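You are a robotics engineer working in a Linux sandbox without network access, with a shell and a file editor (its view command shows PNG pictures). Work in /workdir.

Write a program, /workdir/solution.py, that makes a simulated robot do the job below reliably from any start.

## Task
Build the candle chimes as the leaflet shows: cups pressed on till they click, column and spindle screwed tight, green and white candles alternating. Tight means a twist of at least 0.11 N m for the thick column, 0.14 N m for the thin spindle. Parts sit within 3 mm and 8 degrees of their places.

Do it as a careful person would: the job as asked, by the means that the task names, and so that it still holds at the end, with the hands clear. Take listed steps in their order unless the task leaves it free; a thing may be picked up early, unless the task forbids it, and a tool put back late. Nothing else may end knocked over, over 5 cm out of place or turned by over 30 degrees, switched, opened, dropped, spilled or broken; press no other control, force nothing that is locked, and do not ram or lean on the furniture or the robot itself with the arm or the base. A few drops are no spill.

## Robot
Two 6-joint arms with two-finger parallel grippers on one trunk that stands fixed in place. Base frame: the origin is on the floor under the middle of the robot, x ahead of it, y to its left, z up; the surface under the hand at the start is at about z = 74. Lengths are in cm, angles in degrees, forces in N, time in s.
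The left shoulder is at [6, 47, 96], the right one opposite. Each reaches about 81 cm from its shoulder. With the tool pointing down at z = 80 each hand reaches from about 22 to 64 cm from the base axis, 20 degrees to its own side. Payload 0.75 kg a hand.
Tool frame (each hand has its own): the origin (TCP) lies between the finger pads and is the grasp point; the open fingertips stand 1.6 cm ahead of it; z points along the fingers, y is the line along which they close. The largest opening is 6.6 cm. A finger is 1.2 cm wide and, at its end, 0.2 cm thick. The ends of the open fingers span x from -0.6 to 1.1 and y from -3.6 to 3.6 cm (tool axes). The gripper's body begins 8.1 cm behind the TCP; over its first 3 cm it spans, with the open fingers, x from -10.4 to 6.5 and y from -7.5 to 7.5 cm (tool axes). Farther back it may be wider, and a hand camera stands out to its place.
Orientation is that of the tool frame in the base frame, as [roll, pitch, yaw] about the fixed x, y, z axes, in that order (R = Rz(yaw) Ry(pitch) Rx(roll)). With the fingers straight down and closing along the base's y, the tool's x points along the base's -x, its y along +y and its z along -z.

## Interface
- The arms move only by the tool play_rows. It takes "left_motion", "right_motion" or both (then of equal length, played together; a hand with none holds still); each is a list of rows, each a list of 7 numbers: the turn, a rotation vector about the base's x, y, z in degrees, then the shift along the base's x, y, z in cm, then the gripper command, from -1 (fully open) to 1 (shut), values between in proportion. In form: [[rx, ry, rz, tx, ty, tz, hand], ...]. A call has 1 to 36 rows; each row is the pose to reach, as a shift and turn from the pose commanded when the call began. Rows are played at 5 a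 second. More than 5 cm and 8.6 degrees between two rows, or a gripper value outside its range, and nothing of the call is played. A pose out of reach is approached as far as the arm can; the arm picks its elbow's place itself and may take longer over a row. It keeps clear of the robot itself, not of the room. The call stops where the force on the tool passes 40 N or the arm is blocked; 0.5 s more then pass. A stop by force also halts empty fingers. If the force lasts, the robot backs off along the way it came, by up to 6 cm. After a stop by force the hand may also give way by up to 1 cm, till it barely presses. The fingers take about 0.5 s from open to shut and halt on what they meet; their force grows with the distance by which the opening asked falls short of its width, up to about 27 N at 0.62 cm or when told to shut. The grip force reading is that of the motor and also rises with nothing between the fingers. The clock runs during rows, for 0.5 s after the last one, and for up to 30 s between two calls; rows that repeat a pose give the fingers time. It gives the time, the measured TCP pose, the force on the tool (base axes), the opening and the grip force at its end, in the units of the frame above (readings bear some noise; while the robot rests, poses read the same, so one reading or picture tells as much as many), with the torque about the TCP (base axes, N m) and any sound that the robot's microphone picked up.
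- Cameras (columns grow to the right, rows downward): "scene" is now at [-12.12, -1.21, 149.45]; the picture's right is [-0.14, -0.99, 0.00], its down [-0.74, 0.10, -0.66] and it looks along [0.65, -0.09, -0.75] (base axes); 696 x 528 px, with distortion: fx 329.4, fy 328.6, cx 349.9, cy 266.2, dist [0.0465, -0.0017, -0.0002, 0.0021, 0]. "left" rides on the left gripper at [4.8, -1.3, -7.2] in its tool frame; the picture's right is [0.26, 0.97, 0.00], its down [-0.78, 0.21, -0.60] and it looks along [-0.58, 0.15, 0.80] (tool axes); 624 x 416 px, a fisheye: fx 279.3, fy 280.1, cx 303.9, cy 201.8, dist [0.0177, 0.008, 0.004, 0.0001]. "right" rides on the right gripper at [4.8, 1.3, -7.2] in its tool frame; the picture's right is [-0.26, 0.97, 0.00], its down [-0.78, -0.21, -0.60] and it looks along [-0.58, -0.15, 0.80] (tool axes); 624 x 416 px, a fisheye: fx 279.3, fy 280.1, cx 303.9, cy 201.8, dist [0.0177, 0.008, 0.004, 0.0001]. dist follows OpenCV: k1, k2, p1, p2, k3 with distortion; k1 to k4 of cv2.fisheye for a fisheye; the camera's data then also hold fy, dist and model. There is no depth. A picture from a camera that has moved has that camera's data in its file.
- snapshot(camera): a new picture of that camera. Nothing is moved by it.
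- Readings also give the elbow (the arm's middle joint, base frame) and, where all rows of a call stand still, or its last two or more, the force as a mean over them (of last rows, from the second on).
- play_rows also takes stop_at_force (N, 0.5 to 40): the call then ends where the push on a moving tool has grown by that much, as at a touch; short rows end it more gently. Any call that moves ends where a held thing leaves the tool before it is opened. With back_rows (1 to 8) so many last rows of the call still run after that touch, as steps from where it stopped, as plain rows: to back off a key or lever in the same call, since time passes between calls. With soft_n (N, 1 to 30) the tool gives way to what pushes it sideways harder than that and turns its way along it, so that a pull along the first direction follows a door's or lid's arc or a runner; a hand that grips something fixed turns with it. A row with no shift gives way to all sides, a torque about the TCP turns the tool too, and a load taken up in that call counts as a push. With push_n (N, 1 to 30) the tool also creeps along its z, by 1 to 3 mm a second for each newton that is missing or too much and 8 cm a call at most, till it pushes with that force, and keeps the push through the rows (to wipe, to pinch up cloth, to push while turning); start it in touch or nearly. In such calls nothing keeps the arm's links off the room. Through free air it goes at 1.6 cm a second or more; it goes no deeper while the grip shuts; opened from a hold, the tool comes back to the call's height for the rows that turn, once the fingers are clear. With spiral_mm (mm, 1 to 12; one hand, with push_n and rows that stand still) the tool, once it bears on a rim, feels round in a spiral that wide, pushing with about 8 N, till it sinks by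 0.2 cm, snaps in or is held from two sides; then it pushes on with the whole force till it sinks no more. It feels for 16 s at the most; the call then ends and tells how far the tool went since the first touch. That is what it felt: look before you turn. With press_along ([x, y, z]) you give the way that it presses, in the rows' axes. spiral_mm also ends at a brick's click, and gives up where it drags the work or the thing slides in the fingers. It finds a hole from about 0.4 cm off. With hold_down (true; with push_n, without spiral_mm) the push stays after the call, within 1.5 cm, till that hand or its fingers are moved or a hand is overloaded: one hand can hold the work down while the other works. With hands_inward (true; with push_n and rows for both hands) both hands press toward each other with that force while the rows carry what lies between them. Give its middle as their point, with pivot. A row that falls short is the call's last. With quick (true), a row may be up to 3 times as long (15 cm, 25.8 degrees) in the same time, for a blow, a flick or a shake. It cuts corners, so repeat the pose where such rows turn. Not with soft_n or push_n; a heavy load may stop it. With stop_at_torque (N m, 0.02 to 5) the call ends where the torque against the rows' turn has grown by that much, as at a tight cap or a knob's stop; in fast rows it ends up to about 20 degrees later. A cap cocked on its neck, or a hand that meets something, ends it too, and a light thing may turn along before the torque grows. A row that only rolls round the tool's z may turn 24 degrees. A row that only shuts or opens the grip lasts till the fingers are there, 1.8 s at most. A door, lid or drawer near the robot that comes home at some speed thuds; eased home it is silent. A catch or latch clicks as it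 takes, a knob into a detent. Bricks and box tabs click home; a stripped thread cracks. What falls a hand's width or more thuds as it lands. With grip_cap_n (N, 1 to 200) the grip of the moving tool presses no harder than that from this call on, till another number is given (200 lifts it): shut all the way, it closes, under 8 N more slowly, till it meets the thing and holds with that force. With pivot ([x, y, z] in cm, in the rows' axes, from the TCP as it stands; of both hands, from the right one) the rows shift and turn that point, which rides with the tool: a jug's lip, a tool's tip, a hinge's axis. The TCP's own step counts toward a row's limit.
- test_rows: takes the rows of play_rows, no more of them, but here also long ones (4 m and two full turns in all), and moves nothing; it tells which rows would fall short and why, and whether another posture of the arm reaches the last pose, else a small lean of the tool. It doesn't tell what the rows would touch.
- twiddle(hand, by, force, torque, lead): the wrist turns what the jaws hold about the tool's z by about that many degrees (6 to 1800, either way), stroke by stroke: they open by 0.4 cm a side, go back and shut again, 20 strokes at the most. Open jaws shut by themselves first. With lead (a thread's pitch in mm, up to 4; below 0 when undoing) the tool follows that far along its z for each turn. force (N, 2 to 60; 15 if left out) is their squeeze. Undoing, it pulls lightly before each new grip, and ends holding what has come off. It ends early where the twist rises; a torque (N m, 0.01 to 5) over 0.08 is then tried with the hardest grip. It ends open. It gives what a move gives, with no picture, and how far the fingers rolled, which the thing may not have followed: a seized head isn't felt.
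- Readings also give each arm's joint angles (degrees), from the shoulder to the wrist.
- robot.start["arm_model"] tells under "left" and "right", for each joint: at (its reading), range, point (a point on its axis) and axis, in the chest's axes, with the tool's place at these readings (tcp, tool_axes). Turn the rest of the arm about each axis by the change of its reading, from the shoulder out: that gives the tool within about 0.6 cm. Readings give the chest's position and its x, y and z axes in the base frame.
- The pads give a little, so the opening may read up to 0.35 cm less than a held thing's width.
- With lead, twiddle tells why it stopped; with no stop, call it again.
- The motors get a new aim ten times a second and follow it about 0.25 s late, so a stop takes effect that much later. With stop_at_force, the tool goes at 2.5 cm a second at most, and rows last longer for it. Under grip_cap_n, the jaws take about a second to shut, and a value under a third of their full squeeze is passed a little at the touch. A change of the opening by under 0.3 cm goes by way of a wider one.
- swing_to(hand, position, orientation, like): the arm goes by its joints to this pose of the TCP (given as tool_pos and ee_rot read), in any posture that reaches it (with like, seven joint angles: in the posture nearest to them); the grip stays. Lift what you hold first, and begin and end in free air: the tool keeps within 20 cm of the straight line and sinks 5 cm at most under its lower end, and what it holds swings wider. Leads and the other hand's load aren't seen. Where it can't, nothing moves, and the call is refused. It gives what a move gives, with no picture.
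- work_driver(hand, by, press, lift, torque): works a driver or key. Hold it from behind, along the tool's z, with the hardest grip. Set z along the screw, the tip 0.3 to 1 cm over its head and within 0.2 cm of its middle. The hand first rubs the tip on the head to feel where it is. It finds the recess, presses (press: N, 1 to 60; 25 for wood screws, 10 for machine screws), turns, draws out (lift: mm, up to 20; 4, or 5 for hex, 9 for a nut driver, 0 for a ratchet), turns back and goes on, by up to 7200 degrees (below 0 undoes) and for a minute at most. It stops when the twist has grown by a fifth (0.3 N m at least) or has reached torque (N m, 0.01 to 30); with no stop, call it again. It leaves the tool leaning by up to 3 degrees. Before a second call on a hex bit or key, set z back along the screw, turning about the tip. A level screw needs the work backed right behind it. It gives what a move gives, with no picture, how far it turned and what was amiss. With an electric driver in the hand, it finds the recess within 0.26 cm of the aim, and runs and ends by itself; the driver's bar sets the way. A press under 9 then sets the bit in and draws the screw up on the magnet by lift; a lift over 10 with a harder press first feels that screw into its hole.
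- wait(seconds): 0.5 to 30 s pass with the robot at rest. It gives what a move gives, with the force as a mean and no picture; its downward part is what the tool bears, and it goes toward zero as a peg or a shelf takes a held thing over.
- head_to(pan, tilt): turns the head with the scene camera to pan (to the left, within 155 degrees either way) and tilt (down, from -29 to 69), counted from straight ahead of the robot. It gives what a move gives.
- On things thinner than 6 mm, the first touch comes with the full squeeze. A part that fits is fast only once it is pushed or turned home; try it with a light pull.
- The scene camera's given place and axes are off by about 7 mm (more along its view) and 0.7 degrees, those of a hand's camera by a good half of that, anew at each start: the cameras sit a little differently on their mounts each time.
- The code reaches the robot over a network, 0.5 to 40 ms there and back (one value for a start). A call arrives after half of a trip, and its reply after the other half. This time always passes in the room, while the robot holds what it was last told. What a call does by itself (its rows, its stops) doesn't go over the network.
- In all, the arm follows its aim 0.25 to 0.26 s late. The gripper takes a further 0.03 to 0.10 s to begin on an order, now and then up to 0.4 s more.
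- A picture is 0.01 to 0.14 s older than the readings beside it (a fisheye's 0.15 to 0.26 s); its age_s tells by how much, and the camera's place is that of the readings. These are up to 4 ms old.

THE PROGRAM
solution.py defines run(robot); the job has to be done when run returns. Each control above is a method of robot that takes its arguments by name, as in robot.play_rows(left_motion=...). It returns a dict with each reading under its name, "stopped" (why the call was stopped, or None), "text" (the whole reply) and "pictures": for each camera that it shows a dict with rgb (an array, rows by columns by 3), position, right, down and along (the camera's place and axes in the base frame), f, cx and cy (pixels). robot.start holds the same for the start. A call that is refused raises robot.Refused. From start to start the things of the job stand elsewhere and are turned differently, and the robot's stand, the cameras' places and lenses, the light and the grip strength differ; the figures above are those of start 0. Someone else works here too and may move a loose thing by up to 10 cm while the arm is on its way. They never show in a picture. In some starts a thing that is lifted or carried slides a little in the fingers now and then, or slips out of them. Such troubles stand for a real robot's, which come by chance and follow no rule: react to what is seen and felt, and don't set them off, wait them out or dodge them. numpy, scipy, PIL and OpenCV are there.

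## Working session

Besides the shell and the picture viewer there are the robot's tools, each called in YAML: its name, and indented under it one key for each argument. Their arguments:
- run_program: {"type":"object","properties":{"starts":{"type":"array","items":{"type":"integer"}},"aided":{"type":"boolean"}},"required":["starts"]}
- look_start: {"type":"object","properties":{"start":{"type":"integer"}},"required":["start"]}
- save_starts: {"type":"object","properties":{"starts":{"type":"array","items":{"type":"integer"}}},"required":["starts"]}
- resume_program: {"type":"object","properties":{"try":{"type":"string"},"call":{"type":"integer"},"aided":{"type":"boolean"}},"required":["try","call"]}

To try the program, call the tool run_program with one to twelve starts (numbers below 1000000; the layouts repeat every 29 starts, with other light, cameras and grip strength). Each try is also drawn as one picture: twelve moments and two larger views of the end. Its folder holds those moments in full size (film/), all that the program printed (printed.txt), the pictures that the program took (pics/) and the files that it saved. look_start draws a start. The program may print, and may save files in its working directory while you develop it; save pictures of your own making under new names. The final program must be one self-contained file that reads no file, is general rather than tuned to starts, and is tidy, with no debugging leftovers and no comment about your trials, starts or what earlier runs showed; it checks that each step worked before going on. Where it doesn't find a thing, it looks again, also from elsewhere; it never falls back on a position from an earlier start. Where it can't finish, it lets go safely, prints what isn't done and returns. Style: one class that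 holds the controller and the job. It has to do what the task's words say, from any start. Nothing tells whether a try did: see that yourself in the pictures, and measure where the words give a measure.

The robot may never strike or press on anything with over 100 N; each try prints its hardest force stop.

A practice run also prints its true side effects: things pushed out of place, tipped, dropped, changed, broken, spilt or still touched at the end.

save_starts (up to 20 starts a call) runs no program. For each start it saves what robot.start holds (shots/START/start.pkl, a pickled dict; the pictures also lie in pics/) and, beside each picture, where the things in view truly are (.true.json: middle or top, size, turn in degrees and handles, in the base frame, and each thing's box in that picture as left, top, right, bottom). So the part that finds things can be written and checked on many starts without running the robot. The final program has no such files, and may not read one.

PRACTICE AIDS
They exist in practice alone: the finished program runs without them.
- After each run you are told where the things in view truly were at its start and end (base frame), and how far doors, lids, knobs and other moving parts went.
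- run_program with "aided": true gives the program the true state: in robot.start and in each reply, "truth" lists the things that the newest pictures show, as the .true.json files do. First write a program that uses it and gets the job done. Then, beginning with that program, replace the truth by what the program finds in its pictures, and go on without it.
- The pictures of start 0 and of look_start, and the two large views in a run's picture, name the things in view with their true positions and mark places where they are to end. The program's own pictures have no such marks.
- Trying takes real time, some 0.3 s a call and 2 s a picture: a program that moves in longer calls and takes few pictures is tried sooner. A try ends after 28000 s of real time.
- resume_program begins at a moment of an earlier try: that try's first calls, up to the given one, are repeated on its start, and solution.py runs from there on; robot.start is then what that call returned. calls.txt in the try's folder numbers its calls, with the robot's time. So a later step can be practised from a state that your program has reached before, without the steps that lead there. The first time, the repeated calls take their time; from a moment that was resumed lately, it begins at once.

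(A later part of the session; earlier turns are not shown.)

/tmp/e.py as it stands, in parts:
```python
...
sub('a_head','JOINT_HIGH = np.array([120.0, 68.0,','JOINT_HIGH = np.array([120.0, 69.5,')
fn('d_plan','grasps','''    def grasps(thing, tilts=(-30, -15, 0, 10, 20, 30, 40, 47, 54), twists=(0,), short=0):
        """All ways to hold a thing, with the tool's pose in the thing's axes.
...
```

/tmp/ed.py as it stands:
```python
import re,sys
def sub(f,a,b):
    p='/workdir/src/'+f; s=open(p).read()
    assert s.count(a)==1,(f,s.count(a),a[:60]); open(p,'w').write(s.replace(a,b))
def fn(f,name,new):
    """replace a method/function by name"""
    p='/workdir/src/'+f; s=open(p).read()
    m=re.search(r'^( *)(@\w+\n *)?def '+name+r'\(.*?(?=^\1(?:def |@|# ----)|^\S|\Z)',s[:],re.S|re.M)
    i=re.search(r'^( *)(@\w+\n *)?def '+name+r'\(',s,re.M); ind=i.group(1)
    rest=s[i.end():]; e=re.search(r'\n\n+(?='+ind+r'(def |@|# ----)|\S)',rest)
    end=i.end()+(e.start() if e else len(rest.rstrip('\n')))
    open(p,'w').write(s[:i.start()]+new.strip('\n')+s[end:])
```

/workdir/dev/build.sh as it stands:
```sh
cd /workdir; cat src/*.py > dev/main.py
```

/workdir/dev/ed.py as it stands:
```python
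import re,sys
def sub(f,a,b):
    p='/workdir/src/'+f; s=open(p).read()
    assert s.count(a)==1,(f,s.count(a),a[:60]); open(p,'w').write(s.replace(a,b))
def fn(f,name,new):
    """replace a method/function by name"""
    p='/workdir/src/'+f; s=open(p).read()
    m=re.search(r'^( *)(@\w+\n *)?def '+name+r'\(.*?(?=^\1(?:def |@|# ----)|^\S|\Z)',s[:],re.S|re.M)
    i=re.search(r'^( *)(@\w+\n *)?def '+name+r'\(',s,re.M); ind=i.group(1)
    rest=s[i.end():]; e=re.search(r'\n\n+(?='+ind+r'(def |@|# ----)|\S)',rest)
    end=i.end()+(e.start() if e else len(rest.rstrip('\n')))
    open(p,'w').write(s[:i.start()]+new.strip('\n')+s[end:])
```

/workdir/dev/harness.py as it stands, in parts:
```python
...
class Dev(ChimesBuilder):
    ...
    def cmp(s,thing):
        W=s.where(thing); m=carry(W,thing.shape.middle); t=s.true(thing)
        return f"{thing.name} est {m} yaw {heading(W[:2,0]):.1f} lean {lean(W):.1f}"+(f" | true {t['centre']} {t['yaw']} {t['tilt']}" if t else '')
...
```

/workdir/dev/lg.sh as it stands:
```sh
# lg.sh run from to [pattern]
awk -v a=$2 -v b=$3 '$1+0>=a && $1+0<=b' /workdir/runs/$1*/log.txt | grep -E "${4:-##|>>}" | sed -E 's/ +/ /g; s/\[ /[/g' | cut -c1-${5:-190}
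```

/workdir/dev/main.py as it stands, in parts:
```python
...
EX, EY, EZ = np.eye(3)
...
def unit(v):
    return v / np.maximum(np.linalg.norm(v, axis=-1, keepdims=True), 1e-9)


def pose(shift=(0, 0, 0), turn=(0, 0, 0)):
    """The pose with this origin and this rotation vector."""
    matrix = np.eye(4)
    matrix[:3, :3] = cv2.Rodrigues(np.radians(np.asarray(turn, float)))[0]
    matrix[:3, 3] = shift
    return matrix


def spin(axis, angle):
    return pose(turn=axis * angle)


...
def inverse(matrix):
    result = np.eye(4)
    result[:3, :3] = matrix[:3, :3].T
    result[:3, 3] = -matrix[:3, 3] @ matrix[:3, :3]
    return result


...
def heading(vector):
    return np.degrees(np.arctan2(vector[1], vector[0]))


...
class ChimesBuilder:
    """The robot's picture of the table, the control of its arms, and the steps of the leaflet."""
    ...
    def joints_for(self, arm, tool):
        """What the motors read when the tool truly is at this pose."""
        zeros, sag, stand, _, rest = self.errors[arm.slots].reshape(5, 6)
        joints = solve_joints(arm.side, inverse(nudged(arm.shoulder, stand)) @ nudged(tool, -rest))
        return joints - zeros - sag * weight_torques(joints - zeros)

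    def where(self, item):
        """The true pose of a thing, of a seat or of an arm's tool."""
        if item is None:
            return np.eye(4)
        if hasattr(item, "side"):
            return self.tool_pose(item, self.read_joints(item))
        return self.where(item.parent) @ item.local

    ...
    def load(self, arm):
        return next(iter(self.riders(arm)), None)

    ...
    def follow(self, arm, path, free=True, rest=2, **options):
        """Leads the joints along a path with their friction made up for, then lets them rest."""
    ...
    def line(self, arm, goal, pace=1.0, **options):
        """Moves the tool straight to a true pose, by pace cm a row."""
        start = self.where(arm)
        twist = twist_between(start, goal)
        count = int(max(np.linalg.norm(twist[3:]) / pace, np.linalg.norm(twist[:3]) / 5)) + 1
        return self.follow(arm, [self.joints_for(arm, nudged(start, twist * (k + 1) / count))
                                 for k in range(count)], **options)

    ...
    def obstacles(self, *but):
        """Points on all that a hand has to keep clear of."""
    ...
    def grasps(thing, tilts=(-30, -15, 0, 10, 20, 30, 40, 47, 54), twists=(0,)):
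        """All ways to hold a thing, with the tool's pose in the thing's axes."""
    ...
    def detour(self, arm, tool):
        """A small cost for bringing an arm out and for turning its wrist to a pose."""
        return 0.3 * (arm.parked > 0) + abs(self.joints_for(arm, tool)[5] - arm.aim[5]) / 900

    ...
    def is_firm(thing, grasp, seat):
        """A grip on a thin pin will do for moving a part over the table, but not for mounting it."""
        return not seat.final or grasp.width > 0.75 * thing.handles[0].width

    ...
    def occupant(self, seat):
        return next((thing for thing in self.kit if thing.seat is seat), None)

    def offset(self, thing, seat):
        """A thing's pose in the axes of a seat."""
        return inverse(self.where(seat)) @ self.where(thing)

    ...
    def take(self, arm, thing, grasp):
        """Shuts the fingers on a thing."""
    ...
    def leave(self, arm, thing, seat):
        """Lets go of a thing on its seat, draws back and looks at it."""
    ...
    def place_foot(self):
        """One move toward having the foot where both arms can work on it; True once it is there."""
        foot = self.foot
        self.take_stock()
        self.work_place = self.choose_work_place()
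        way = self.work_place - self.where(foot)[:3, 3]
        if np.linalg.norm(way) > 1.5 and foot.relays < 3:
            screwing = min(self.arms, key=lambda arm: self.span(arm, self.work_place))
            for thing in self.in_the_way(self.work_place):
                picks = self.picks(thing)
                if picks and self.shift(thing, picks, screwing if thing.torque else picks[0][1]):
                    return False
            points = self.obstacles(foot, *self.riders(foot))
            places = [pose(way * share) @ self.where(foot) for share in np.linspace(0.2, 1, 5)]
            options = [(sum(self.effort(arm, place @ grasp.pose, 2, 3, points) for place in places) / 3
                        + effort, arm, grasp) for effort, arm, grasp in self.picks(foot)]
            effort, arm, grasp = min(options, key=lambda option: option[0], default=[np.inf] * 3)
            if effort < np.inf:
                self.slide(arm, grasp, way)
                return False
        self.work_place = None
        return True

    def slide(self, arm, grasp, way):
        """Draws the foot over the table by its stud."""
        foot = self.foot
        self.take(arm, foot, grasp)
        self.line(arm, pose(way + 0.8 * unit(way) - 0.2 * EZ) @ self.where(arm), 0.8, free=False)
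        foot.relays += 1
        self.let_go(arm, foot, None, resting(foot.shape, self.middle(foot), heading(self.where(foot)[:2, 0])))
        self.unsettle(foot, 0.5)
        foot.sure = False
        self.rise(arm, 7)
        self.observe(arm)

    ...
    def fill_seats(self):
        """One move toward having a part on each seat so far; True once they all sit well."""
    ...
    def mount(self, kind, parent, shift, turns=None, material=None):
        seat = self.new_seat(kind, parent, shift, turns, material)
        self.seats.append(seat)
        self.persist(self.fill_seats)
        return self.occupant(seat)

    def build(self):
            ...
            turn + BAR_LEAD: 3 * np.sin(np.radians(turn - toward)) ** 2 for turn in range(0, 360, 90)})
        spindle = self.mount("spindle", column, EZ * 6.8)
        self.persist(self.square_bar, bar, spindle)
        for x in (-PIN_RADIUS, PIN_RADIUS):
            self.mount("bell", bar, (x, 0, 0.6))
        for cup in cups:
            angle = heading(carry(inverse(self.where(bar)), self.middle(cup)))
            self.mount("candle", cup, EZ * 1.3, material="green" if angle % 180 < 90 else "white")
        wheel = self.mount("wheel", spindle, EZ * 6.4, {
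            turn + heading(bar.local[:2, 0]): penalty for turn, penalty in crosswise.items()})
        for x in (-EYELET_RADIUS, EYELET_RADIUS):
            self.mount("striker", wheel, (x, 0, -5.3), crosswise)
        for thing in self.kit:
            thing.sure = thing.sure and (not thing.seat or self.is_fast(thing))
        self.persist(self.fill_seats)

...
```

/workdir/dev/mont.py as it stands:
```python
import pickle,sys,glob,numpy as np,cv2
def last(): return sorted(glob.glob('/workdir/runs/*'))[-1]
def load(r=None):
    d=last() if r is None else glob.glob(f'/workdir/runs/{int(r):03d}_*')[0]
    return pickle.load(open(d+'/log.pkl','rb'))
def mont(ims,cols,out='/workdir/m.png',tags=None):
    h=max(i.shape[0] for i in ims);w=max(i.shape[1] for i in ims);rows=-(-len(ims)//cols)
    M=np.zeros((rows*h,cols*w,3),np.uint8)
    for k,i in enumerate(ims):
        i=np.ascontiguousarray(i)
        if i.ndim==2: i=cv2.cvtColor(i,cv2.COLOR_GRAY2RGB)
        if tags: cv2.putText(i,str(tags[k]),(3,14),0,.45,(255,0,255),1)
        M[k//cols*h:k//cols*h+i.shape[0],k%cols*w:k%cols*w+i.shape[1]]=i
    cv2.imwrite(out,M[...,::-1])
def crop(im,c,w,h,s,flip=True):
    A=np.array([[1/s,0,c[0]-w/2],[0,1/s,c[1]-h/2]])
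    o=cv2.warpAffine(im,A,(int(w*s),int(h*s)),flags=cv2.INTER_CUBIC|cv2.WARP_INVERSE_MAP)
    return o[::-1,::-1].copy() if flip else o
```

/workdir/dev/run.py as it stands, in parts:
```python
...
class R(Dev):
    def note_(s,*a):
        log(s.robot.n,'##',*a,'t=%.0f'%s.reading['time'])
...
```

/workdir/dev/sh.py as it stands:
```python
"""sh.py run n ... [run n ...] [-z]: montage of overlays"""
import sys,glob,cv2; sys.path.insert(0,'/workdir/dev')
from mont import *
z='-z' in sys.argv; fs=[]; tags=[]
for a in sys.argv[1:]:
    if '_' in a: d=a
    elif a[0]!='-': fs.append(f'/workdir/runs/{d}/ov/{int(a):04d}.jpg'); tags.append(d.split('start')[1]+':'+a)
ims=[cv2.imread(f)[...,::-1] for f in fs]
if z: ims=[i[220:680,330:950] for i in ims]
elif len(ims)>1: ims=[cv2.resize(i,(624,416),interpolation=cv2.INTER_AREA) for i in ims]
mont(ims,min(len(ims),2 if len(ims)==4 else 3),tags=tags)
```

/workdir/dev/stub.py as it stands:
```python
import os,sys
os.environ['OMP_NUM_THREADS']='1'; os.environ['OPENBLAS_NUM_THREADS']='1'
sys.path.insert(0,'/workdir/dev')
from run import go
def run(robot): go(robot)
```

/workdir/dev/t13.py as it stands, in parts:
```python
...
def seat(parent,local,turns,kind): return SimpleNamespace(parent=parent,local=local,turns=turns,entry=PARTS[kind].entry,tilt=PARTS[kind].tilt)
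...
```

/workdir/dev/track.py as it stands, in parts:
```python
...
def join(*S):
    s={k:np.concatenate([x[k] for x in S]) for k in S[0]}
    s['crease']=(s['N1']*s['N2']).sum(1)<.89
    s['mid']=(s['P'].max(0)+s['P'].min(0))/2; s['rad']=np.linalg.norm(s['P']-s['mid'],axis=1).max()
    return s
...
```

```bash
cd /workdir; sed -i -E "s/^(sub|fn)\('([a-z_]+)',/\1('\2.py',/; s/'''    def grasps/'''    @staticmethod\n    def grasps/" /tmp/e.py; python3 /tmp/e.py; sh dev/build.sh; awk 'length>110' dev/main.py; grep -n "def grasps" -B2 dev/main.py
```

```text
                for arm in self.arms for grasp in self.grasps(striker) if grasp.width == striker.handles[0].width]
            turn + 90 * round(heading(bar.local[:2, 0]) / 90): penalty for turn, penalty in crosswise.items()})
1172-
1173-    @staticmethod
1174:    def grasps(thing, tilts=(-30, -15, 0, 10, 20, 30, 40, 47, 54), twists=(0,), short=0):
```

```bash
cd /workdir; cat > /tmp/e.py <<'E'
import sys; sys.path.insert(0,'/workdir/dev')
from ed import *
fn('f_job.py','true_up','''    def true_up(self, seat):
        """Leads a hanging striker round till its clover and the wheel stand as in the leaflet."""
        def path(tool):
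            hub, held = self.where(wheel), inverse(self.where(seat)) @ tool
            return [hub @ spin(EZ, share * turns[0]) @ seat.local @ spin(EZ, share * turns[1]) @ held
                    for share in np.linspace(0, 1, 16)]

        if not self.fill_seats():
            return False
        wheel, striker = seat.parent, self.occupant(seat)
        turns = [(min(item.seat.turns, key=item.seat.turns.get) - heading(item.local[:2, 0]) + 90) % 180 - 90
                 for item in (wheel, striker)]
        if np.abs([*turns, sum(turns)]).max() < 6 or striker.relays > 1:
            return True
        points, ways = self.obstacles(striker), []
        for arm, grasp in itertools.product(self.arms, self.grasps(striker)):
            tools = path(self.where(striker) @ grasp.pose)
            if self.is_firm(striker, grasp, seat):
                effort = max(self.effort(arm, tool, grasp.width + 1.6, 3, points) for tool in tools)
                ways.append((effort + grasp.penalty + grasp.tilt / 5 + self.detour(arm, tools[0]), arm, grasp))
        effort, arm, grasp = min(ways, key=lambda way: way[0])
        if effort == np.inf:
            return True
        striker.relays += 1
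        self.take(arm, striker, grasp)
        self.follow(arm, [self.joints_for(arm, tool) for tool in path(self.where(arm))[1:]], free=False)
        wheel.local = wheel.local @ spin(EZ, turns[0])
        self.leave(arm, striker, seat)
        return False
''')
sub('f_job.py','''        wheel = self.mount("wheel", spindle, EZ * 6.4, {
            turn + 90 * round(heading(bar.local[:2, 0]) / 90): penalty for turn, penalty in crosswise.items()})''',
'''        along = 90 * round(heading(bar.local[:2, 0]) / 90)
        wheel = self.mount("wheel", spindle, EZ * 6.4, {along + turn: crosswise[turn] for turn in crosswise})''')
sub('f_job.py','''                ways.append((effort + grasp.penalty + grasp.tilt / 5 + self.detour(arm, tools[0]), arm, grasp))''',
'''                effort += self.detour(arm, tools[0])
                ways.append((effort + grasp.penalty + grasp.tilt / 5, arm, grasp))''')
E
python3 /tmp/e.py; sh dev/build.sh; awk 'length>110' dev/main.py; cat >> dev/run.py <<'E'
def _tu(s,seat):
    w=seat.parent; t=s.occupant(seat)
    if t: s.note_('true_up',np.array([heading(x.local[:2,0]) for x in (w,t)]),s.cmp(w),s.cmp(t))
    return ChimesBuilder.true_up(s,seat)
_tu.__name__='true_up'; R.true_up=_tu
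E
export OMP_NUM_THREADS=1; (python3 dev/mock.py 10 & python3 dev/mock.py 15; wait) 2>&1 | tail -12; cp dev/stub.py solution.py
```

```text
The chimes are built.
15 44s sim 724 calls 502 {'park': 75, 'cross': 235, 'line': 100, 'settle': 69, 'grip': 58, 'rise': 68, 'x': 28, 'roll': 87} cupL10 colL0 fooR30 cupL10 cupR0 cupL0 cupL0 colL0 barR0 spiR0 belR0 belR10 canL30 canL10 canL20 canL20 wheR10 strR20 strR30 strL0
The chimes are built.
10 44s sim 749 calls 511 {'park': 88, 'cross': 242, 'line': 99, 'settle': 73, 'grip': 58, 'rise': 69, 'x': 28, 'roll': 87} cupL0 fooR10 cupR0 cupL10 cupL0 cupL20 spiR30 colL0 barR0 spiL0 belR0 belR20 canL20 canL20 canL20 canL20 wheR10 strR20 strR30 strL0
```

run_program:
  starts: [180,184,188,189,168,170,178]
  aided: true

```text
start 180: the program ran to its end; ended at 1057 s after 594 calls; force stops 0; side effects: none; picture: runs/056_start180/film.png
truly, at the start (base frame, cm): chimes foot middle [41.1, -3.5, 75.1], turned 180.0 degrees; green chime candle middle [55.3, 25.2, 77.6], turned -88.0 degrees; white chime candle middle [55.4, 20.2, 77.6], turned -88.0 degrees; green chime candle middle [55.6, 15.2, 77.6], turned -88.0 degrees; white chime candle middle [55.7, 10.2, 77.6], turned -88.0 degrees; bell bar middle [41.6, -19.5, 76.1], turned 107.0 degrees; bell middle [60.1, -35.2, 75.3], turned 142.0 degrees; bell middle [34.5, -36.1, 75.3], turned -123.0 degrees; fan wheel middle [48.4, -54.1, 75.7], turned 22.0 degrees; clover striker middle [49.8, -26.2, 79.0], turned -73.0 degrees; clover striker middle [51.4, -32.1, 79.0], turned -73.0 degrees; candle cup middle [40.6, -31.0, 75.4], turned 169.0 degrees; candle cup middle [47.1, 15.8, 75.4], turned -36.0 degrees; candle cup middle [65.5, 9.4, 75.4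], turned -61.0 degrees; candle cup middle [54.1, 0.6, 75.4], turned 71.0 degrees; thick column middle [37.5, 16.2, 77.8], turned 89.0 degrees
truly, at the end (base frame, cm): chimes foot middle [32.5, 2.5, 75.1], turned 168.0 degrees; green chime candle middle [29.7, 6.9, 79.2], turned 16.0 degrees; white chime candle middle [36.9, 5.4, 79.2], turned 47.0 degrees; green chime candle middle [35.4, -1.9, 79.2], turned 122.0 degrees; white chime candle middle [28.1, -0.3, 79.2], turned -73.0 degrees; bell bar middle [32.6, 2.6, 82.5], turned -99.0 degrees; bell middle [31.8, -1.9, 83.6], turned 117.0 degrees; bell middle [33.4, 7.0, 83.6], turned -86.0 degrees; fan wheel middle [32.5, 2.5, 90.3], turned 166.0 degrees; clover striker middle [39.2, 0.9, 87.8], turned -103.0 degrees; clover striker middle [25.8, 4.1, 87.8], turned -104.0 degrees; candle cup middle [37.0, 5.3, 76.2], turned 129.0 degrees; candle cup middle [35.4, -1.9, 76.2], turned -62.0 degrees; candle cup middle [29.7, 6.9, 76.2], turned -162.0 degrees; candle cup middle [28.1, -0.3, 76.2], turned -140.0 degrees; thick column middle [32.5, 2.5, 79.2], turned -39.0 degrees
594 The chimes are built.
591:striker 594:clear_hands [0.24, 0.51] cpu 149

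start 184: the program ran to its end; ended at 1046 s after 607 calls; force stops 0; side effects: none; picture: runs/056_start184/film.png
truly, at the start (base frame, cm): chimes foot middle [45.7, -8.5, 75.1], turned -146.0 degrees; green chime candle middle [56.0, 23.6, 77.6], turned -106.0 degrees; white chime candle middle [54.6, 18.8, 77.6], turned -106.0 degrees; green chime candle middle [53.2, 14.0, 77.6], turned -106.0 degrees; white chime candle middle [51.8, 9.2, 77.6], turned -106.0 degrees; bell bar middle [27.1, -33.1, 74.9], turned -167.0 degrees; bell middle [30.3, -16.2, 75.3], turned -97.0 degrees; bell middle [27.7, -24.4, 75.3], turned -1.0 degrees; fan wheel middle [27.4, -48.9, 75.7], turned -127.0 degrees; clover striker middle [50.3, -25.0, 79.0], turned -116.0 degrees; clover striker middle [47.6, -30.5, 79.0], turned -116.0 degrees; candle cup middle [28.6, 27.6, 75.4], turned -17.0 degrees; candle cup middle [23.6, -4.9, 75.4], turned -180.0 degrees; candle cup middle [64.5, 29.4, 75.4], turned -36.0 degrees; candle cup middle [27.8, 11.0, 75.4], turned -140.0 degrees; thick column middle [45.7, 6.1, 77.8], turned -19.0 degrees
truly, at the end (base frame, cm): chimes foot middle [31.7, 1.1, 75.1], turned -150.0 degrees; green chime candle middle [26.6, 2.4, 79.2], turned 30.0 degrees; white chime candle middle [33.1, 6.1, 79.2], turned 60.0 degrees; green chime candle middle [36.8, -0.2, 79.2], turned 105.0 degrees; white chime candle middle [30.4, -4.0, 79.2], turned -89.0 degrees; bell bar middle [31.7, 1.0, 82.5], turned 122.0 degrees; bell middle [29.4, 4.9, 83.6], turned 56.0 degrees; bell middle [34.1, -2.8, 83.6], turned 151.0 degrees; fan wheel middle [31.8, 1.1, 90.3], turned -149.0 degrees; clover striker middle [25.9, -2.3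, 87.8], turned -58.0 degrees; clover striker middle [37.8, 4.7, 87.8], turned 123.0 degrees; candle cup middle [26.7, 2.4, 76.2], turned -53.0 degrees; candle cup middle [30.4, -4.0, 76.2], turned 166.0 degrees; candle cup middle [33.1, 6.1, 76.2], turned -79.0 degrees; candle cup middle [36.8, -0.2, 76.2], turned -81.0 degrees; thick column middle [31.7, 1.1, 79.2], turned 116.0 degrees
106 cup 1 has left the fingers.
346 bell 2 or its seat has shifted.
549 striker 2 has not gone onto its seat.
567 striker 2 has not gone onto its seat.
582 striker 2 has not gone onto its seat.
607 The chimes are built.
604:striker 607:clear_hands [0.25, 0.29] cpu 168

start 188: the program ran to its end; ended at 987 s after 571 calls; force stops 0; side effects: none; picture: runs/056_start188/film.png
truly, at the start (base frame, cm): chimes foot middle [45.1, -2.2, 75.1], turned -164.0 degrees; green chime candle middle [60.0, 34.4, 77.6], turned -105.0 degrees; white chime candle middle [58.7, 29.6, 77.6], turned -105.0 degrees; green chime candle middle [57.4, 24.8, 77.6], turned -105.0 degrees; white chime candle middle [56.1, 19.9, 77.6], turned -105.0 degrees; bell bar middle [33.3, -26.3, 75.6], turned -154.0 degrees; bell middle [30.7, -18.5, 75.3], turned -116.0 degrees; bell middle [30.4, -7.4, 75.3], turned -126.0 degrees; fan wheel middle [63.7, -39.7, 75.7], turned -96.0 degrees; clover striker middle [54.5, -20.5, 79.0], turned -80.0 degrees; clover striker middle [55.5, -26.5, 79.0], turned -80.0 degrees; candle cup middle [37.4, 15.9, 75.4], turned 175.0 degrees; candle cup middle [58.8, -1.8, 75.4], turned -74.0 degrees; candle cup middle [40.3, 28.3, 75.4], turned 67.0 degrees; candle cup middle [30.1, 33.5, 75.4], turned -73.0 degrees; thick column middle [49.3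, 33.2, 77.8], turned -109.0 degrees
truly, at the end (base frame, cm): chimes foot middle [33.5, 1.8, 75.1], turned -166.0 degrees; green chime candle middle [29.0, 4.4, 79.2], turned -2.0 degrees; white chime candle middle [36.2, 6.3, 79.2], turned 43.0 degrees; green chime candle middle [38.0, -1.0, 79.2], turned 89.0 degrees; white chime candle middle [30.8, -2.8, 79.2], turned -77.0 degrees; bell bar middle [33.5, 1.8, 82.5], turned 107.0 degrees; bell middle [34.8, -2.5, 83.6], turned -144.0 degrees; bell middle [32.2, 6.0, 83.6], turned -36.0 degrees; fan wheel middle [33.5, 1.8, 90.3], turned 12.0 degrees; clover striker middle [40.1, 3.2, 87.8], turned -77.0 degrees; clover striker middle [26.7, 0.4, 87.8], turned -77.0 degrees; candle cup middle [30.8, -2.7, 76.2], turned 157.0 degrees; candle cup middle [29.0, 4.5, 76.2], turned 34.0 degrees; candle cup middle [36.2, 6.2, 76.2], turned -95.0 degrees; thick column middle [33.5, 1.8, 79.2], turned -9.0 degrees; thin spindle middle [33.5, 1.8, 86.5], turned 53.0 degrees
571 The chimes are built.
568:striker 571:clear_hands [0.29, 0.37] cpu 137

start 189: the program ran to its end; ended at 1063 s after 637 calls; force stops 0; side effects: none; picture: runs/056_start189/film.png
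truly, at the start (base frame, cm): chimes foot middle [50.7, -1.3, 75.1], turned -18.0 degrees; green chime candle middle [53.3, 29.9, 77.6], turned -80.0 degrees; white chime candle middle [54.2, 25.0, 77.6], turned -80.0 degrees; green chime candle middle [55.1, 20.1, 77.6], turned -80.0 degrees; white chime candle middle [56.0, 15.2, 77.6], turned -80.0 degrees; bell bar middle [45.5, -43.8, 74.9], turned -113.0 degrees; bell middle [30.4, -21.4, 75.3], turned 152.0 degrees; bell middle [55.8, -37.5, 75.3], turned -14.0 degrees; fan wheel middle [32.4, -43.5, 75.7], turned 177.0 degrees; clover striker middle [46.4, -17.1, 79.0], turned -73.0 degrees; clover striker middle [48.1, -22.9, 79.0], turned -73.0 degrees; candle cup middle [30.0, -27.8, 75.4], turned -110.0 degrees; candle cup middle [37.3, 17.5, 75.4], turned 177.0 degrees; candle cup middle [31.0, -2.8, 75.4], turned 177.0 degrees; candle cup middle [33.8, 25.5, 75.4], turned 62.0 degrees; thick column middle [37.2, 7.6, 77.8], turned -29.0 degrees
truly, at the end (base frame, cm): chimes foot middle [30.7, 1.6, 75.1], turned -20.0 degrees; green chime candle middle [35.4, 3.8, 79.2], turned 85.0 degrees; white chime candle middle [28.5, 6.4, 79.2], turned -139.0 degrees; green chime candle middle [25.9, -0.6, 79.2], turned -20.0 degrees; white chime candle middle [32.8, -3.2, 79.2], turned -51.0 degrees; bell bar middle [30.8, 1.6, 82.5], turned -17.0 degrees; bell middle [35.1, 0.3, 83.6], turned 88.0 degrees; bell middle [26.4, 2.9, 83.6], turned -107.0 degrees; fan wheel middle [30.6, 1.6, 90.3], turned -110.0 degrees; clover striker middle [28.3, -4.9, 87.8], turned -20.0 degrees; clover striker middle [33.0, 8.0, 87.8], turned -22.0 degrees; candle cup middle [28.5, 6.4, 76.2], turned -57.0 degrees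; candle cup middle [25.9, -0.6, 76.2], turned 153.0 degrees; candle cup middle [32.9, -3.2, 76.2], turned 105.0 degrees; candle cup middle [35.4, 3.8, 76.2], turned 33.0 degrees; thick column middle [30.7, 1.6, 79.2], turned 89.0 degrees
455 candle 2 has not gone onto its seat.
637 The chimes are built.
634:striker 637:clear_hands [0.28, 0.27] cpu 162

start 168: the program ran to its end; ended at 1058 s after 622 calls; force stops 2, the hardest at 40 N; side effects: none; picture: runs/056_start168/film.png
truly, at the start (base frame, cm): chimes foot middle [25.4, 19.8, 75.1], turned -27.0 degrees; green chime candle middle [50.0, 38.1, 77.6], turned -81.0 degrees; white chime candle middle [50.8, 33.2, 77.6], turned -81.0 degrees; green chime candle middle [51.6, 28.3, 77.6], turned -81.0 degrees; white chime candle middle [52.4, 23.3, 77.6], turned -81.0 degrees; bell bar middle [27.8, -7.7, 74.9], turned 5.0 degrees; bell middle [22.3, -34.5, 75.3], turned 53.0 degrees; bell middle [31.6, -29.0, 75.3], turned 30.0 degrees; fan wheel middle [49.8, -33.9, 75.7], turned -163.0 degrees; clover striker middle [49.0, -5.2, 79.0], turned -72.0 degrees; clover striker middle [50.7, -11.0, 79.0], turned -72.0 degrees; candle cup middle [27.1, 3.0, 75.4], turned 169.0 degrees; candle cup middle [44.0, 36.6, 75.4], turned 149.0 degrees; candle cup middle [24.8, 41.9, 75.4], turned -96.0 degrees; candle cup middle [42.9, 21.3, 75.4], turned -47.0 degrees; thick column middle [21.9, 35.0, 77.8], turned 45.0 degrees
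truly, at the end (base frame, cm): chimes foot middle [31.0, 3.8, 75.1], turned -33.0 degrees; green chime candle middle [25.9, 2.6, 79.2], turned 12.0 degrees; white chime candle middle [32.1, -1.4, 79.2], turned 177.0 degrees; green chime candle middle [36.1, 4.9, 79.2], turned -108.0 degrees; white chime candle middle [29.9, 8.9, 79.2], turned 162.0 degrees; bell bar middle [31.0, 3.8, 82.5], turned -30.0 degrees; bell middle [34.9, 1.6, 83.6], turned -7.0 degrees; bell middle [27.1, 6.1, 83.6], turned -136.0 degrees; fan wheel middle [30.9, 3.8, 90.3], turned -125.0 degrees; clover striker middle [26.9, -1.9, 87.8], turned -36.0 degrees; clover striker middle [34.8, 9.4, 87.8], turned 149.0 degrees; candle cup middle [36.1, 4.9, 76.2], turned 169.0 degrees; candle cup middle [25.9, 2.7, 76.2], turned 86.0 degrees; candle cup middle [32.1, -1.3, 76.2], turned -82.0 degrees; candle cup middle [29.9, 8.9, 76.2], turned -80.0 degrees; thick column middle [31.0, 3.8, 79.2], turned -29.0 degrees
191 column 1 has not gone onto its seat.
622 The chimes are built.
619:striker 622:clear_hands [0.31, 0.26] cpu 147

start 170: the program ran to its end; ended at 1086 s after 624 calls; force stops 0; side effects: none; picture: runs/056_start170/film.png
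truly, at the start (base frame, cm): chimes foot middle [57.4, -3.3, 75.1], turned -26.0 degrees; green chime candle middle [47.3, 27.1, 77.6], turned -89.0 degrees; white chime candle middle [47.4, 22.1, 77.6], turned -89.0 degrees; green chime candle middle [47.5, 17.1, 77.6], turned -89.0 degrees; white chime candle middle [47.6, 12.1, 77.6], turned -89.0 degrees; bell bar middle [34.9, -4.1, 74.9], turned -44.0 degrees; bell middle [38.9, -28.5, 75.3], turned -129.0 degrees; bell middle [56.3, -25.3, 75.3], turned 23.0 degrees; fan wheel middle [60.4, -47.5, 75.7], turned -180.0 degrees; clover striker middle [62.4, -19.4, 79.0], turned -82.0 degrees; clover striker middle [63.2, -25.5, 79.0], turned -82.0 degrees; candle cup middle [53.9, 31.5, 75.4], turned 47.0 degrees; candle cup middle [43.5, 36.6, 75.4], turned -118.0 degrees; candle cup middle [58.7, 11.2, 75.4], turned 95.0 degrees; candle cup middle [61.9, 43.8, 75.4], turned 0.0 degrees; thick column middle [34.7, 3.8, 77.8], turned -10.0 degrees
truly, at the end (base frame, cm): chimes foot middle [37.8, 5.4, 75.1], turned -32.0 degrees; white chime candle middle [36.6, 10.5, 79.2], turned -167.0 degrees; green chime candle middle [32.7, 4.1, 79.2], turned -62.0 degrees; white chime candle middle [39.0, 0.2, 79.2], turned -62.0 degrees; bell bar middle [37.7, 5.3, 82.5], turned -28.0 degrees; bell middle [41.7, 3.3, 83.6], turned 141.0 degrees; bell middle [33.7, 7.4, 83.6], turned 69.0 degrees; fan wheel middle [37.8, 5.3, 90.3], turned -120.0 degrees; clover striker middle [34.3, -0.7, 87.8], turned -32.0 degrees; clover striker middle [41.3, 11.2, 87.8], turned 149.0 degrees; candle cup middle [32.7, 4.1, 76.2], turned 3.0 degrees; candle cup middle [39.0, 0.3, 76.2], turned 60.0 degrees; candle cup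 middle [36.6, 10.4, 76.2], turned -53.0 degrees; thick column middle [37.8, 5.4, 79.2], turned 147.0 degrees; thin spindle middle [37.8, 5.4, 86.5], turned -29.0 degrees; candle block middle [47.4, 19.4, 74.9], turned -89.0 degrees
557 striker 1 has not gone onto its seat.
624 The chimes are built.
621:striker 624:clear_hands [0.28, 0.31] cpu 159

start 178: the program ran to its end; ended at 1111 s after 622 calls; force stops 0; side effects: none; picture: runs/056_start178/film.png
truly, at the start (base frame, cm): chimes foot middle [40.5, -6.4, 75.1], turned -117.0 degrees; green chime candle middle [44.5, 24.9, 77.6], turned -92.0 degrees; white chime candle middle [44.3, 19.9, 77.6], turned -92.0 degrees; green chime candle middle [44.2, 14.9, 77.6], turned -92.0 degrees; white chime candle middle [44.1, 9.9, 77.6], turned -92.0 degrees; bell bar middle [58.0, -37.5, 74.9], turned -152.0 degrees; bell middle [31.3, -23.3, 75.3], turned 131.0 degrees; bell middle [25.4, -9.6, 75.3], turned 129.0 degrees; fan wheel middle [43.1, -48.0, 75.7], turned -174.0 degrees; clover striker middle [49.9, -22.8, 79.0], turned -57.0 degrees; clover striker middle [53.1, -28.0, 79.0], turned -57.0 degrees; candle cup middle [36.1, 29.3, 75.4], turned -106.0 degrees; candle cup middle [28.8, 15.8, 75.4], turned 3.0 degrees; candle cup middle [58.6, -5.7, 75.4], turned 57.0 degrees; candle cup middle [52.2, 16.5, 75.4], turned -13.0 degrees; thick column middle [25.1, 0.7, 77.8], turned 102.0 degrees
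truly, at the end (base frame, cm): chimes foot middle [32.1, 2.3, 75.1], turned -120.0 degrees; green chime candle middle [37.2, 3.6, 79.2], turned 61.0 degrees; white chime candle middle [30.8, 7.4, 79.2], turned 180.0 degrees; green chime candle middle [27.0, 1.0, 79.2], turned -75.0 degrees; white chime candle middle [33.5, -2.7, 79.2], turned -106.0 degrees; bell bar middle [32.1, 2.4, 82.5], turned -27.0 degrees; bell middle [28.1, 4.5, 83.6], turned 45.0 degrees; bell middle [36.2, 0.4, 83.6], turned 105.0 degrees; fan wheel middle [32.1, 2.4, 90.3], turned -119.0 degrees; clover striker middle [28.7, -3.6, 87.8], turned -30.0 degrees; clover striker middle [35.5, 8.5, 87.8], turned -29.0 degrees; candle cup middle [30.8, 7.4, 76.2], turned -136.0 degrees; candle cup middle [33.5, -2.7, 76.2], turned -12.0 degrees; candle cup middle [37.2, 3.7, 76.2], turned 151.0 degrees; candle cup middle [27.1, 1.0, 76.2], turned -45.0 degrees; thick column middle [32.1, 2.3, 79.2], turned -109.0 degrees
622 The chimes are built.
619:striker 622:clear_hands [0.29, 0.25] cpu 174
```

```bash
cd /workdir; for r in runs/056_*; do echo $r $(grep -E "## true_up" $r/log.txt | sed -E 's/ +/ /g; s/ wheel.*//; s/## true_up//'); done; sh dev/lg.sh 056_start180 0 200 'take right cup|take left cup' 100; sh dev/lg.sh 056_start184 540 600 'misfit|fit.*(wheel|striker 2)' 190 | cut -c1-190 | awk '$1==545||$1==547||$1==563||$1==565||$1==578||$1==580'; sh dev/lg.sh 056_start168 0 700 '>>' 200 | grep -v snap | head
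```

```text
runs/056_start168 600 [ 7.85 -0.45] 612 [ -2.07 -86.21] 612 [-2.07 88.61]
runs/056_start170 602 [ 8.89 -0.78] 616 [ 1.2 -90.39] 616 [ 1.2 86.61]
runs/056_start178 577 [ -2.13 179.72] 591 [-1.43 92.2 ] 591 [-1.43 83.87] 603 [ 0.87 96.98] 614 [ 0.45 88.66]
runs/056_start180 586 [178.74 -90.84] 586 [178.74 -89.61]
runs/056_start184 599 [ 0.67 -89.09] 599 [ 0.67 91.66]
runs/056_start188 563 [178.26 -91.02] 563 [178.26 -85.55]
runs/056_start189 603 [ -0.9 133.43] 615 [ 0.26 95.85] 627 [ 0.08 89.23] 627 [ 0.08 89.63]
47 ## take right cup 2 tilt 30 w 2.0 [46.82 61.37 49.08 -4.8 38.43 1.14] t=127
63 ## take right cup 2 tilt 0 w 2.0 [52.7 28.99 108.68 -3.8 41.33 -158.74] t=152
82 ## take left cup 1 tilt 10 w 2.0 [37.99 40.54 86.69 -0.04 40.56 -8.06] t=177
102 ## take left cup 3 tilt 43 w 2.0 [25.83 67.8 41.75 38.5 40.09 -62.7 ] t=212
118 ## take left cup 3 tilt 0 w 2.0 [29.4 34.95 97.1 -2.02 45.72 -135.29] t=239
137 ## take right cup 4 tilt 20 w 2.0 [16.49 27.51 114.99 25.86 40.82 -112.97] t=266
547 fit BAD sc 0.34 sur 22.0 vis 0.56 d 16 [-0.6 1. -1.72 -0.03 -0.14 -0.04] wheel 1 est [31.74 0.95 90.38] yaw 32.3 lean 3.6 | true [31.8, 1.1, 90.4] -146.0 4
547 fit ok sc 0.80 sur 0.2 vis 0.57 d 15 [-0.56 -0.06 -0.05 0. -0.07 -0.01] striker 2 est [37.44 4.49 93.49] yaw -58.2 lean 3.1 | true [37.4, 4.5, 93.6] 122.0 3
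547 fit ok sc 0.72 sur 5.0 vis 0.55 d 16 [-4.42 6.31 2.06 -0.03 -0.05 0.02] wheel 1 est [31.9 1.03 90.4 ] yaw 34.4 lean 4.1 | true [31.8, 1.1, 90.4] -146.0 4
547 misfit [0.29 6.06] lean 140 [9.0, 9.0, 8.3]
563 fit ok sc 0.78 sur 0.1 vis 0.68 d 15 [0.69 0.4 -0.07 -0.06 0.1 -0. ] striker 2 est [37.61 4.55 94.53] yaw -56.6 lean 0.8 | true [37.6, 4.5, 94.7] 124.0 1
563 fit ok sc 0.84 sur 3.9 vis 0.43 d 17 [2.39 -3.14 -0.41 -0.01 0.01 -0.02] wheel 1 est [31.85 0.95 90.33] yaw 33.7 lean 0.4 | true [31.7, 1.1, 90.3] -146.0 0
563 misfit [0.21 6.67] lean 140 [-18.6, -19.0, -5.9]
580 fit BAD sc 0.70 sur 57.8 vis 0.62 d 17 [-1.57 2.28 -0.76 0.05 -0.05 0.09] wheel 1 est [31.73 0.99 90.35] yaw 33.7 lean 0.3 | true [31.8, 1.1, 90.4] -146.0 4
580 fit ok sc 0.77 sur 0.2 vis 0.62 d 15 [-0.55 -0.19 -0.08 0.02 -0.06 -0.01] striker 2 est [37.54 4.6 93.53] yaw -56.5 lean 0.5 | true [37.6, 4.6, 93.6] 124.0 0
580 fit ok sc 0.75 sur 1.5 vis 0.63 d 17 [-2.29 3.48 0.07 0.03 -0. 0.06] wheel 1 est [31.85 1.05 90.4 ] yaw 33.8 lean 3.9 | true [31.8, 1.1, 90.4] -146.0 4
580 misfit [0.25 6.08] lean 143 [20.3, 20.0, 5.7]
60 >> ['stopped in row 5 (left hand): the force on the tool passed its limit at 40 N (the readings are from after the stop); the commanded pose is now the measured one']
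73 >> ['stopped in row 5 (left hand): the force on the tool passed its limit at 40 N (the readings are from after the stop); the commanded pose is now the measured one']
245 >> ['stopped in row 7 (left hand): the torque grew by the amount asked; the commanded pose is now the measured one']
375 >> ['stopped in row 7 (right hand): the torque grew by the amount asked; the commanded pose is now the measured one']
```

```bash
cd /workdir; sh dev/lg.sh 056_start184 541 600 'misfit|settle|lowered' 120; sh dev/lg.sh 056_start170 548 570 'misfit|settle|lowered' 120; sh dev/lg.sh 056_start168 45 76 '##|>>|settle' 150;  sh dev/lg.sh 056_start178 577 620 'true_up' 250 | sed 's/wheel 1.*striker/striker/'
```

```text
542 misfit [0.31 7.83] lean 140 [19.1, 20.4, 4.7]
543 settle 1 [0.17 -0.01 0.15 -0.1 0.06 0.03]
544 misfit [0.1 6.83] lean 140 [2.9, 3.4, 5.6]
545 settle 1 [0.35 0.2 0.06 -0.04 0.05 -0.11]
547 misfit [0.29 6.06] lean 140 [9.0, 9.0, 8.3]
549 misfit [0.38 6.95] lean 140 [-7.1, -7.3, -6.3]
551 misfit [0.13 7.95] lean 141 [21.3, 22.3, 6.1]
554 settle 3 [0.07 0. -0.11 -0.02 0.06 0. ]
555 misfit [0.08 6.9 ] lean 140 [18.7, 19.4, 4.5]
559 settle 4 [0.28 0.07 0.25 -0.1 0.06 0.12]
561 misfit [0.28 6.06] lean 139 [19.5, 19.2, 4.1]
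563 misfit [0.21 6.67] lean 140 [-18.6, -19.0, -5.9]
572 misfit [0.2 7.9] lean 144 [20.9, 22.0, 5.0]
573 settle 1 [0.19 0.1 0.06 0.02 -0.01 -0.11]
574 misfit [0.14 6.97] lean 143 [-14.9, -16.7, -5.8]
578 settle 4 [0.22 -0.03 0.11 -0.01 0.08 0.39]
580 misfit [0.25 6.08] lean 143 [20.3, 20.0, 5.7]
582 misfit [0.22 6.76] lean 143 [-17.6, -19.4, -5.9]
584 misfit [0.1 7.53] lean 143 [8.7, 7.9, 5.1]
585 settle 1 [0.26 0.04 -0.02 -0.04 0.08 0.06]
586 misfit [0.05 6.76] lean 143 [20.2, 21.8, 4.6]
589 settle 3 [0.2 -0.05 -0.1 0.02 0.07 0.04]
591 misfit [0.18 5.23] lean 142 [20.5, 21.3, 4.1]
593 misfit [0.19 4.43] lean 142 [18.7, 20.4, 3.3]
595 misfit [0.24 -0.02] lean 143 [3.6, 4.0, 4.8]
595 ## lowered True [-0.01 0.29 -0.02] F [3.6, 4.0, 4.8] [46.86 47.94 48.07 37.47 75.74 -85.8 ] t=1006
548 misfit [0.27 7.19] lean 144 [21.3, 20.4, 4.5]
551 settle 3 [0.47 0.04 0.2 -0.04 0.08 0.51]
552 misfit [0.16 6.32] lean 144 [-15.4, -15.6, -7.4]
553 settle 1 [0.03 0.58 -0.22 -0.07 0. -0.04]
555 misfit [0.23 6.07] lean 143 [18.8, 18.9, 8.0]
557 misfit [0.31 6.75] lean 144 [-18.2, -17.1, -6.1]
559 misfit [0.2 7.86] lean 144 [22.1, 22.2, 5.5]
561 settle 2 [0.05 0.53 0.24 -0.16 0. -0.01]
562 misfit [0.24 6.87] lean 143 [-8.5, -9.6, -2.5]
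566 settle 4 [0.2 0.36 -0.01 -0.15 0.05 0.06]
568 misfit [0.13 5.31] lean 143 [21.7, 19.6, 3.9]
570 misfit [0.12 4.56] lean 142 [-6.7, -5.9, 0.6]
47 ## lowered True [-0.01 -0.06 0.04] F [-1.4, -2.0, 10.0] [48.96 48.68 69.77 -1.33 63.06 -99.61] t=125
51 ## left [-0. -0.06 0. ] cup 4 est [41. -8.06 75.4 ] yaw 0.0 lean 0.0 | true [41.0, -8.2, 75.4] 171.0 0 t=128
51 ## take left foot 1 tilt 0 w 0.53 [54.81 21.21 123.96 -0.6 35.65 -109.07] t=128
58 settle 1 [0.07 0.19 0.15 -0.08 0.03 -0.04]
59 ## taken 0.53 [0.13 -0.16 -0.15 -0.07 -0.03 0.03] t=149
60 >> ['stopped in row 5 (left hand): the force on the tool passed its limit at 40 N (the readings are from after the stop); the commanded pose is now
64 ## take left foot 1 tilt 0 w 0.53 [55.04 21.9 122.31 -0.64 36.59 -108.94] t=155
71 settle 2 [-0.11 -0.09 -0.08 0.04 -0.02 0.08]
72 ## taken 0.53 [-0.04 0.15 -0.02 0.09 0.03 -0.08] t=165
73 >> ['stopped in row 5 (left hand): the force on the tool passed its limit at 40 N (the readings are from after the stop); the commanded pose is now
577 ## true_up [-2.13 179.72] striker 2 est [35.7 8.37 88.01] yaw -121.9 lean 0.4 | true [35.8, 8.2, 87.8] 58.0 0 t=998
591 ## true_up [-1.43 92.2 ] striker 2 est [35.72 8.57 88.06] yaw 151.3 lean 0.8 | true [35.7, 8.3, 87.8] -31.0 0 t=1031
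591 ## true_up [-1.43 83.87] striker 1 est [28.69 -3.16 87.96] yaw 143.0 lean 0.3 | true [28.5, -3.5, 87.8] -30.0 0 t=1031
603 ## true_up [0.87 96.98] striker 1 est [28.87 -3.51 87.89] yaw 158.4 lean 0.5 | true [28.7, -3.8, 87.8] -23.0 0 t=1058
614 ## true_up [0.45 88.66] striker 1 est [28.89 -3.37 87.92] yaw 149.7 lean 0.1 | true [28.7, -3.6, 87.8] -30.0 0 t=1077
```

```bash
cd /workdir; python3 - <<'E'
import pickle,numpy as np
C=pickle.load(open('runs/056_start168/calls.pkl','rb'))
for n,k,kw,r in C:
    if 58<=n<=61 or 71<=n<=74 or 83<=n<=90:
        f=[t for t in r.get('truth') or [] if 'foot' in t['name']]
        print(n,k,len(kw.get('left_motion',[])),r['left_tool_pos'],r['left_force'],r['left_opening'],f and (f[0]['centre'],f[0]['yaw'],f[0]['tilt']))
E
sh dev/lg.sh 056_start168 76 100 '##|>>' 150; python3 dev/sh.py 056_start168 57 63 70 76
```

```text
58 play_rows 4 [25.38, 19.98, 77.31] [1.8, -1.0, 5.1] 2.18 ([25.4, 19.8, 75.1], -27.0, 0)
59 play_rows 2 [25.36, 20.01, 77.3] [-0.7, 3.2, 0.4] 0.53 ([25.4, 19.8, 75.1], -27.0, 0)
60 play_rows 25 [25.69, 19.19, 77.28] [8.3, -17.0, 0.4] 0.53 ([25.8, 19.0, 75.1], -27.0, 0)
61 play_rows 1 [25.67, 19.22, 77.28] [9.5, -18.4, 0.1] 0.53 ([25.8, 19.0, 75.1], -27.0, 0)
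71 play_rows 3 [25.54, 19.3, 77.19] [5.4, -7.5, -6.7] 2.11 ([25.7, 19.1, 75.1], -27.0, 0)
72 play_rows 2 [25.49, 19.28, 77.19] [-3.3, 3.8, -0.4] 0.53 ([25.7, 19.1, 75.1], -27.0, 0)
73 play_rows 24 [25.8, 18.7, 77.2] [8.1, -13.1, 0.2] 0.53 ([26.0, 18.5, 75.1], -27.0, 0)
74 play_rows 1 [25.8, 18.7, 77.2] [7.2, -12.2, -0.6] 0.53 ([26.0, 18.5, 75.1], -27.0, 0)
83 play_rows 4 [25.84, 18.87, 77.17] [2.6, -3.3, 5.6] 2.11 ([26.0, 18.5, 75.1], -27.0, 0)
84 play_rows 2 [25.84, 18.83, 77.16] [-2.1, 3.3, 0.5] 0.53 ([25.9, 18.6, 75.1], -27.0, 0)
85 play_rows 23 [30.85, 4.35, 77.12] [-11.5, 24.9, 8.1] 0.53 ([30.9, 4.2, 75.1], -27.0, 0)
86 play_rows 1 [30.84, 4.36, 77.12] [-4.1, 9.5, 3.1] 0.53 ([30.9, 4.2, 75.1], -27.0, 0)
87 play_rows 2 [30.82, 4.32, 77.12] [1.3, -3.0, -1.1] 2.11 ([30.9, 4.2, 75.1], -27.0, 0)
88 play_rows 7 [30.82, 4.29, 84.17] [-1.2, 2.2, -6.9] 2.11 ([30.9, 4.2, 75.1], -27.0, 0)
77 ## take left foot 1 tilt 0 w 0.53 [55.2 22.58 120.98 -0.64 37.21 -107.96] t=171
84 ## taken 0.53 [0.16 -0.2 -0.01 -0.04 0.07 -0.11] t=180
89 ## take left cup 2 tilt 0 w 2.0 [35.34 35.92 94.65 -0.65 50.21 -100.72] t=189
96 ## taken 2.05 [-0.26 -0.09 -0.17 -0.03 0.12 -0.09] t=200
98 ## picked 2.05 [0.25 -0.67 -0.18 -0.07 0.01 -0.11] t=202
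98 ## lower cup 2 on foot 1 t=202Traceback (most recent call last):
  File "<stdin>", line 6, in <module>
KeyError: 'left_tool_pos'
[ WARN:0@0.052] global loadsave.cpp:275 findDecoder imread_('/workdir/runs/056_start168/ov/0063.jpg'): can't open/read file: check file path/integrity
Traceback (most recent call last):
  File "/workdir/dev/sh.py", line 8, in <module>
    ims=[cv2.imread(f)[...,::-1] for f in fs]
         ~~~~~~~~~~~~~^^^^^^^^^^
TypeError: 'NoneType' object is not subscriptable
```

```bash
cd /workdir; python3 - <<'E'
import pickle,numpy as np,glob,re
np.set_printoptions(precision=0,suppress=True)
for d in sorted(glob.glob('runs/05[0-6]*')):
    try: L=open(d+'/log.txt').read(); C={c[0]:c for c in pickle.load(open(d+'/calls.pkl','rb'))}
    except Exception: continue
    o=[]
    for m in re.finditer(r'## take (left|right) foot 1 tilt (\d+).*?\n(?:.*\n)*?(\d+) ## taken',L):
        a,n=m.group(1),int(m.group(3)); r0,r=C[n][3],C[n+1][3]; F=np.array(r[a+'_force'])
        o.append('%s%s %.0fcm F%.0f z%.0f dz%.2f%s'%(a[0],m.group(2),np.linalg.norm(np.subtract(r[a+'_tool_pos'],r0[a+'_tool_pos'])),np.linalg.norm(F[:2]),F[2],r[a+'_tool_pos'][2]-r0[a+'_tool_pos'][2],' STOP' if r['stopped'] else ''))
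    if o: print(d[5:],' | '.join(o))
E
```

```text
054_start168 l0 1cm F20 z-1 dz-0.01 STOP | l0 16cm F27 z8 dz-0.09
054_start169 l30 19cm F15 z-3 dz0.15
054_start170 r30 20cm F21 z-6 dz-0.09 | r20 2cm F31 z9 dz-0.03
054_start171 l20 18cm F21 z-2 dz0.00
054_start172 l30 19cm F14 z-2 dz-0.15
054_start173 l0 8cm F23 z0 dz0.02
054_start174 r0 11cm F22 z5 dz-0.01
054_start175 r0 12cm F20 z7 dz0.02 | l10 4cm F25 z-7 dz0.04
054_start176 r0 10cm F21 z9 dz0.08 | l10 4cm F26 z-5 dz-0.01
054_start177 r10 21cm F21 z5 dz-0.13
054_start178 r10 11cm F13 z7 dz0.05
054_start179 r30 23cm F13 z3 dz0.06
056_start168 l0 1cm F19 z0 dz-0.02 STOP | l0 1cm F15 z0 dz0.01 STOP | l0 15cm F27 z8 dz-0.04
056_start170 r30 20cm F21 z-6 dz-0.10 | r20 1cm F31 z8 dz-0.03
056_start178 r10 11cm F22 z6 dz0.06
056_start180 r10 8cm F16 z7 dz0.17
056_start184 r10 15cm F21 z5 dz-0.02 | l0 2cm F17 z-5 dz-0.01
056_start188 r20 10cm F20 z5 dz-0.07 | r10 2cm F23 z-1 dz0.00
056_start189 r30 20cm F18 z-1 dz-0.15
```

```bash
cd /workdir; cat > /tmp/e.py <<'E'
import sys; sys.path.insert(0,'/workdir/dev')
from ed import *
sub('f_job.py','''        """Draws the foot over the table by its stud."""
        foot = self.foot
        self.take(arm, foot, grasp)
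        self.line(arm, pose(way + 0.8 * unit(way) - 0.2 * EZ) @ self.where(arm), 0.8, free=False)
        foot.relays += 1
''','''        """Draws the foot over the table by its stud; where it has stuck before, more lightly and slowly."""
        foot = self.foot
        self.take(arm, foot, grasp)
        goal = pose(way + 0.8 * unit(way) + EZ * (0.2 if foot.misses else -0.2)) @ self.where(arm)
        foot.misses += not self.line(arm, goal, 0.4 if foot.misses else 0.6, free=False)
        foot.relays += 1
''')
sub('f_job.py','foot.relays < 3:','foot.relays < 3 + min(foot.misses, 3):')
fn('f_job.py','true_up','''    def true_up(self, seat):
        """Leads a hanging striker round till its clover and the wheel stand as in the leaflet."""
        def lack(thing):
            wanted = min(thing.seat.turns, key=thing.seat.turns.get)
            return (wanted - heading(self.offset(thing, thing.seat)[:2, 0]) + 90) % 180 - 90

        def path(tool):
            hub, held = self.where(wheel), inverse(self.where(seat)) @ tool
            return [hub @ spin(EZ, about_hub) @ seat.local @ spin(EZ, about_stem) @ held
                    for about_hub, about_stem in np.linspace(0, [lack(wheel), lack(striker)], 16)]

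        if not self.fill_seats():
            return False
        wheel, striker = seat.parent, self.occupant(seat)
        if np.abs([lack(wheel), lack(striker), lack(wheel) + lack(striker)]).max() < 6 or striker.relays > 1:
            return True
        points, ways = self.obstacles(striker), []
        for arm, grasp in itertools.product(self.arms, self.grasps(striker)):
            if self.is_firm(striker, grasp, seat):
                tools = path(self.where(striker) @ grasp.pose)
                effort = max(self.effort(arm, tool, grasp.width + 1.6, 3, points) for tool in tools)
                effort += self.detour(arm, tools[0])
                ways.append((effort + grasp.penalty + grasp.tilt / 5, arm, grasp))
        effort, arm, grasp = min(ways, key=lambda way: way[0])
        if effort == np.inf:
            return True
        striker.relays += 1
        self.take(arm, striker, grasp)
        self.follow(arm, [self.joints_for(arm, tool) for tool in path(self.where(arm))[1:]], free=False)
        wheel.local = wheel.local @ spin(EZ, lack(wheel))
        self.leave(arm, striker, seat)
        return False
''')
E
python3 /tmp/e.py; sh dev/build.sh; awk 'length>110' dev/main.py; sed "s#go(robot)\$#go(robot,'/workdir/runs/056_start168/ck_51.pkl',stop=2)#" dev/stub.py > solution.py; cat solution.py | tail -1
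```

```text
def run(robot): go(robot,'/workdir/runs/056_start168/ck_51.pkl',stop=2)
```

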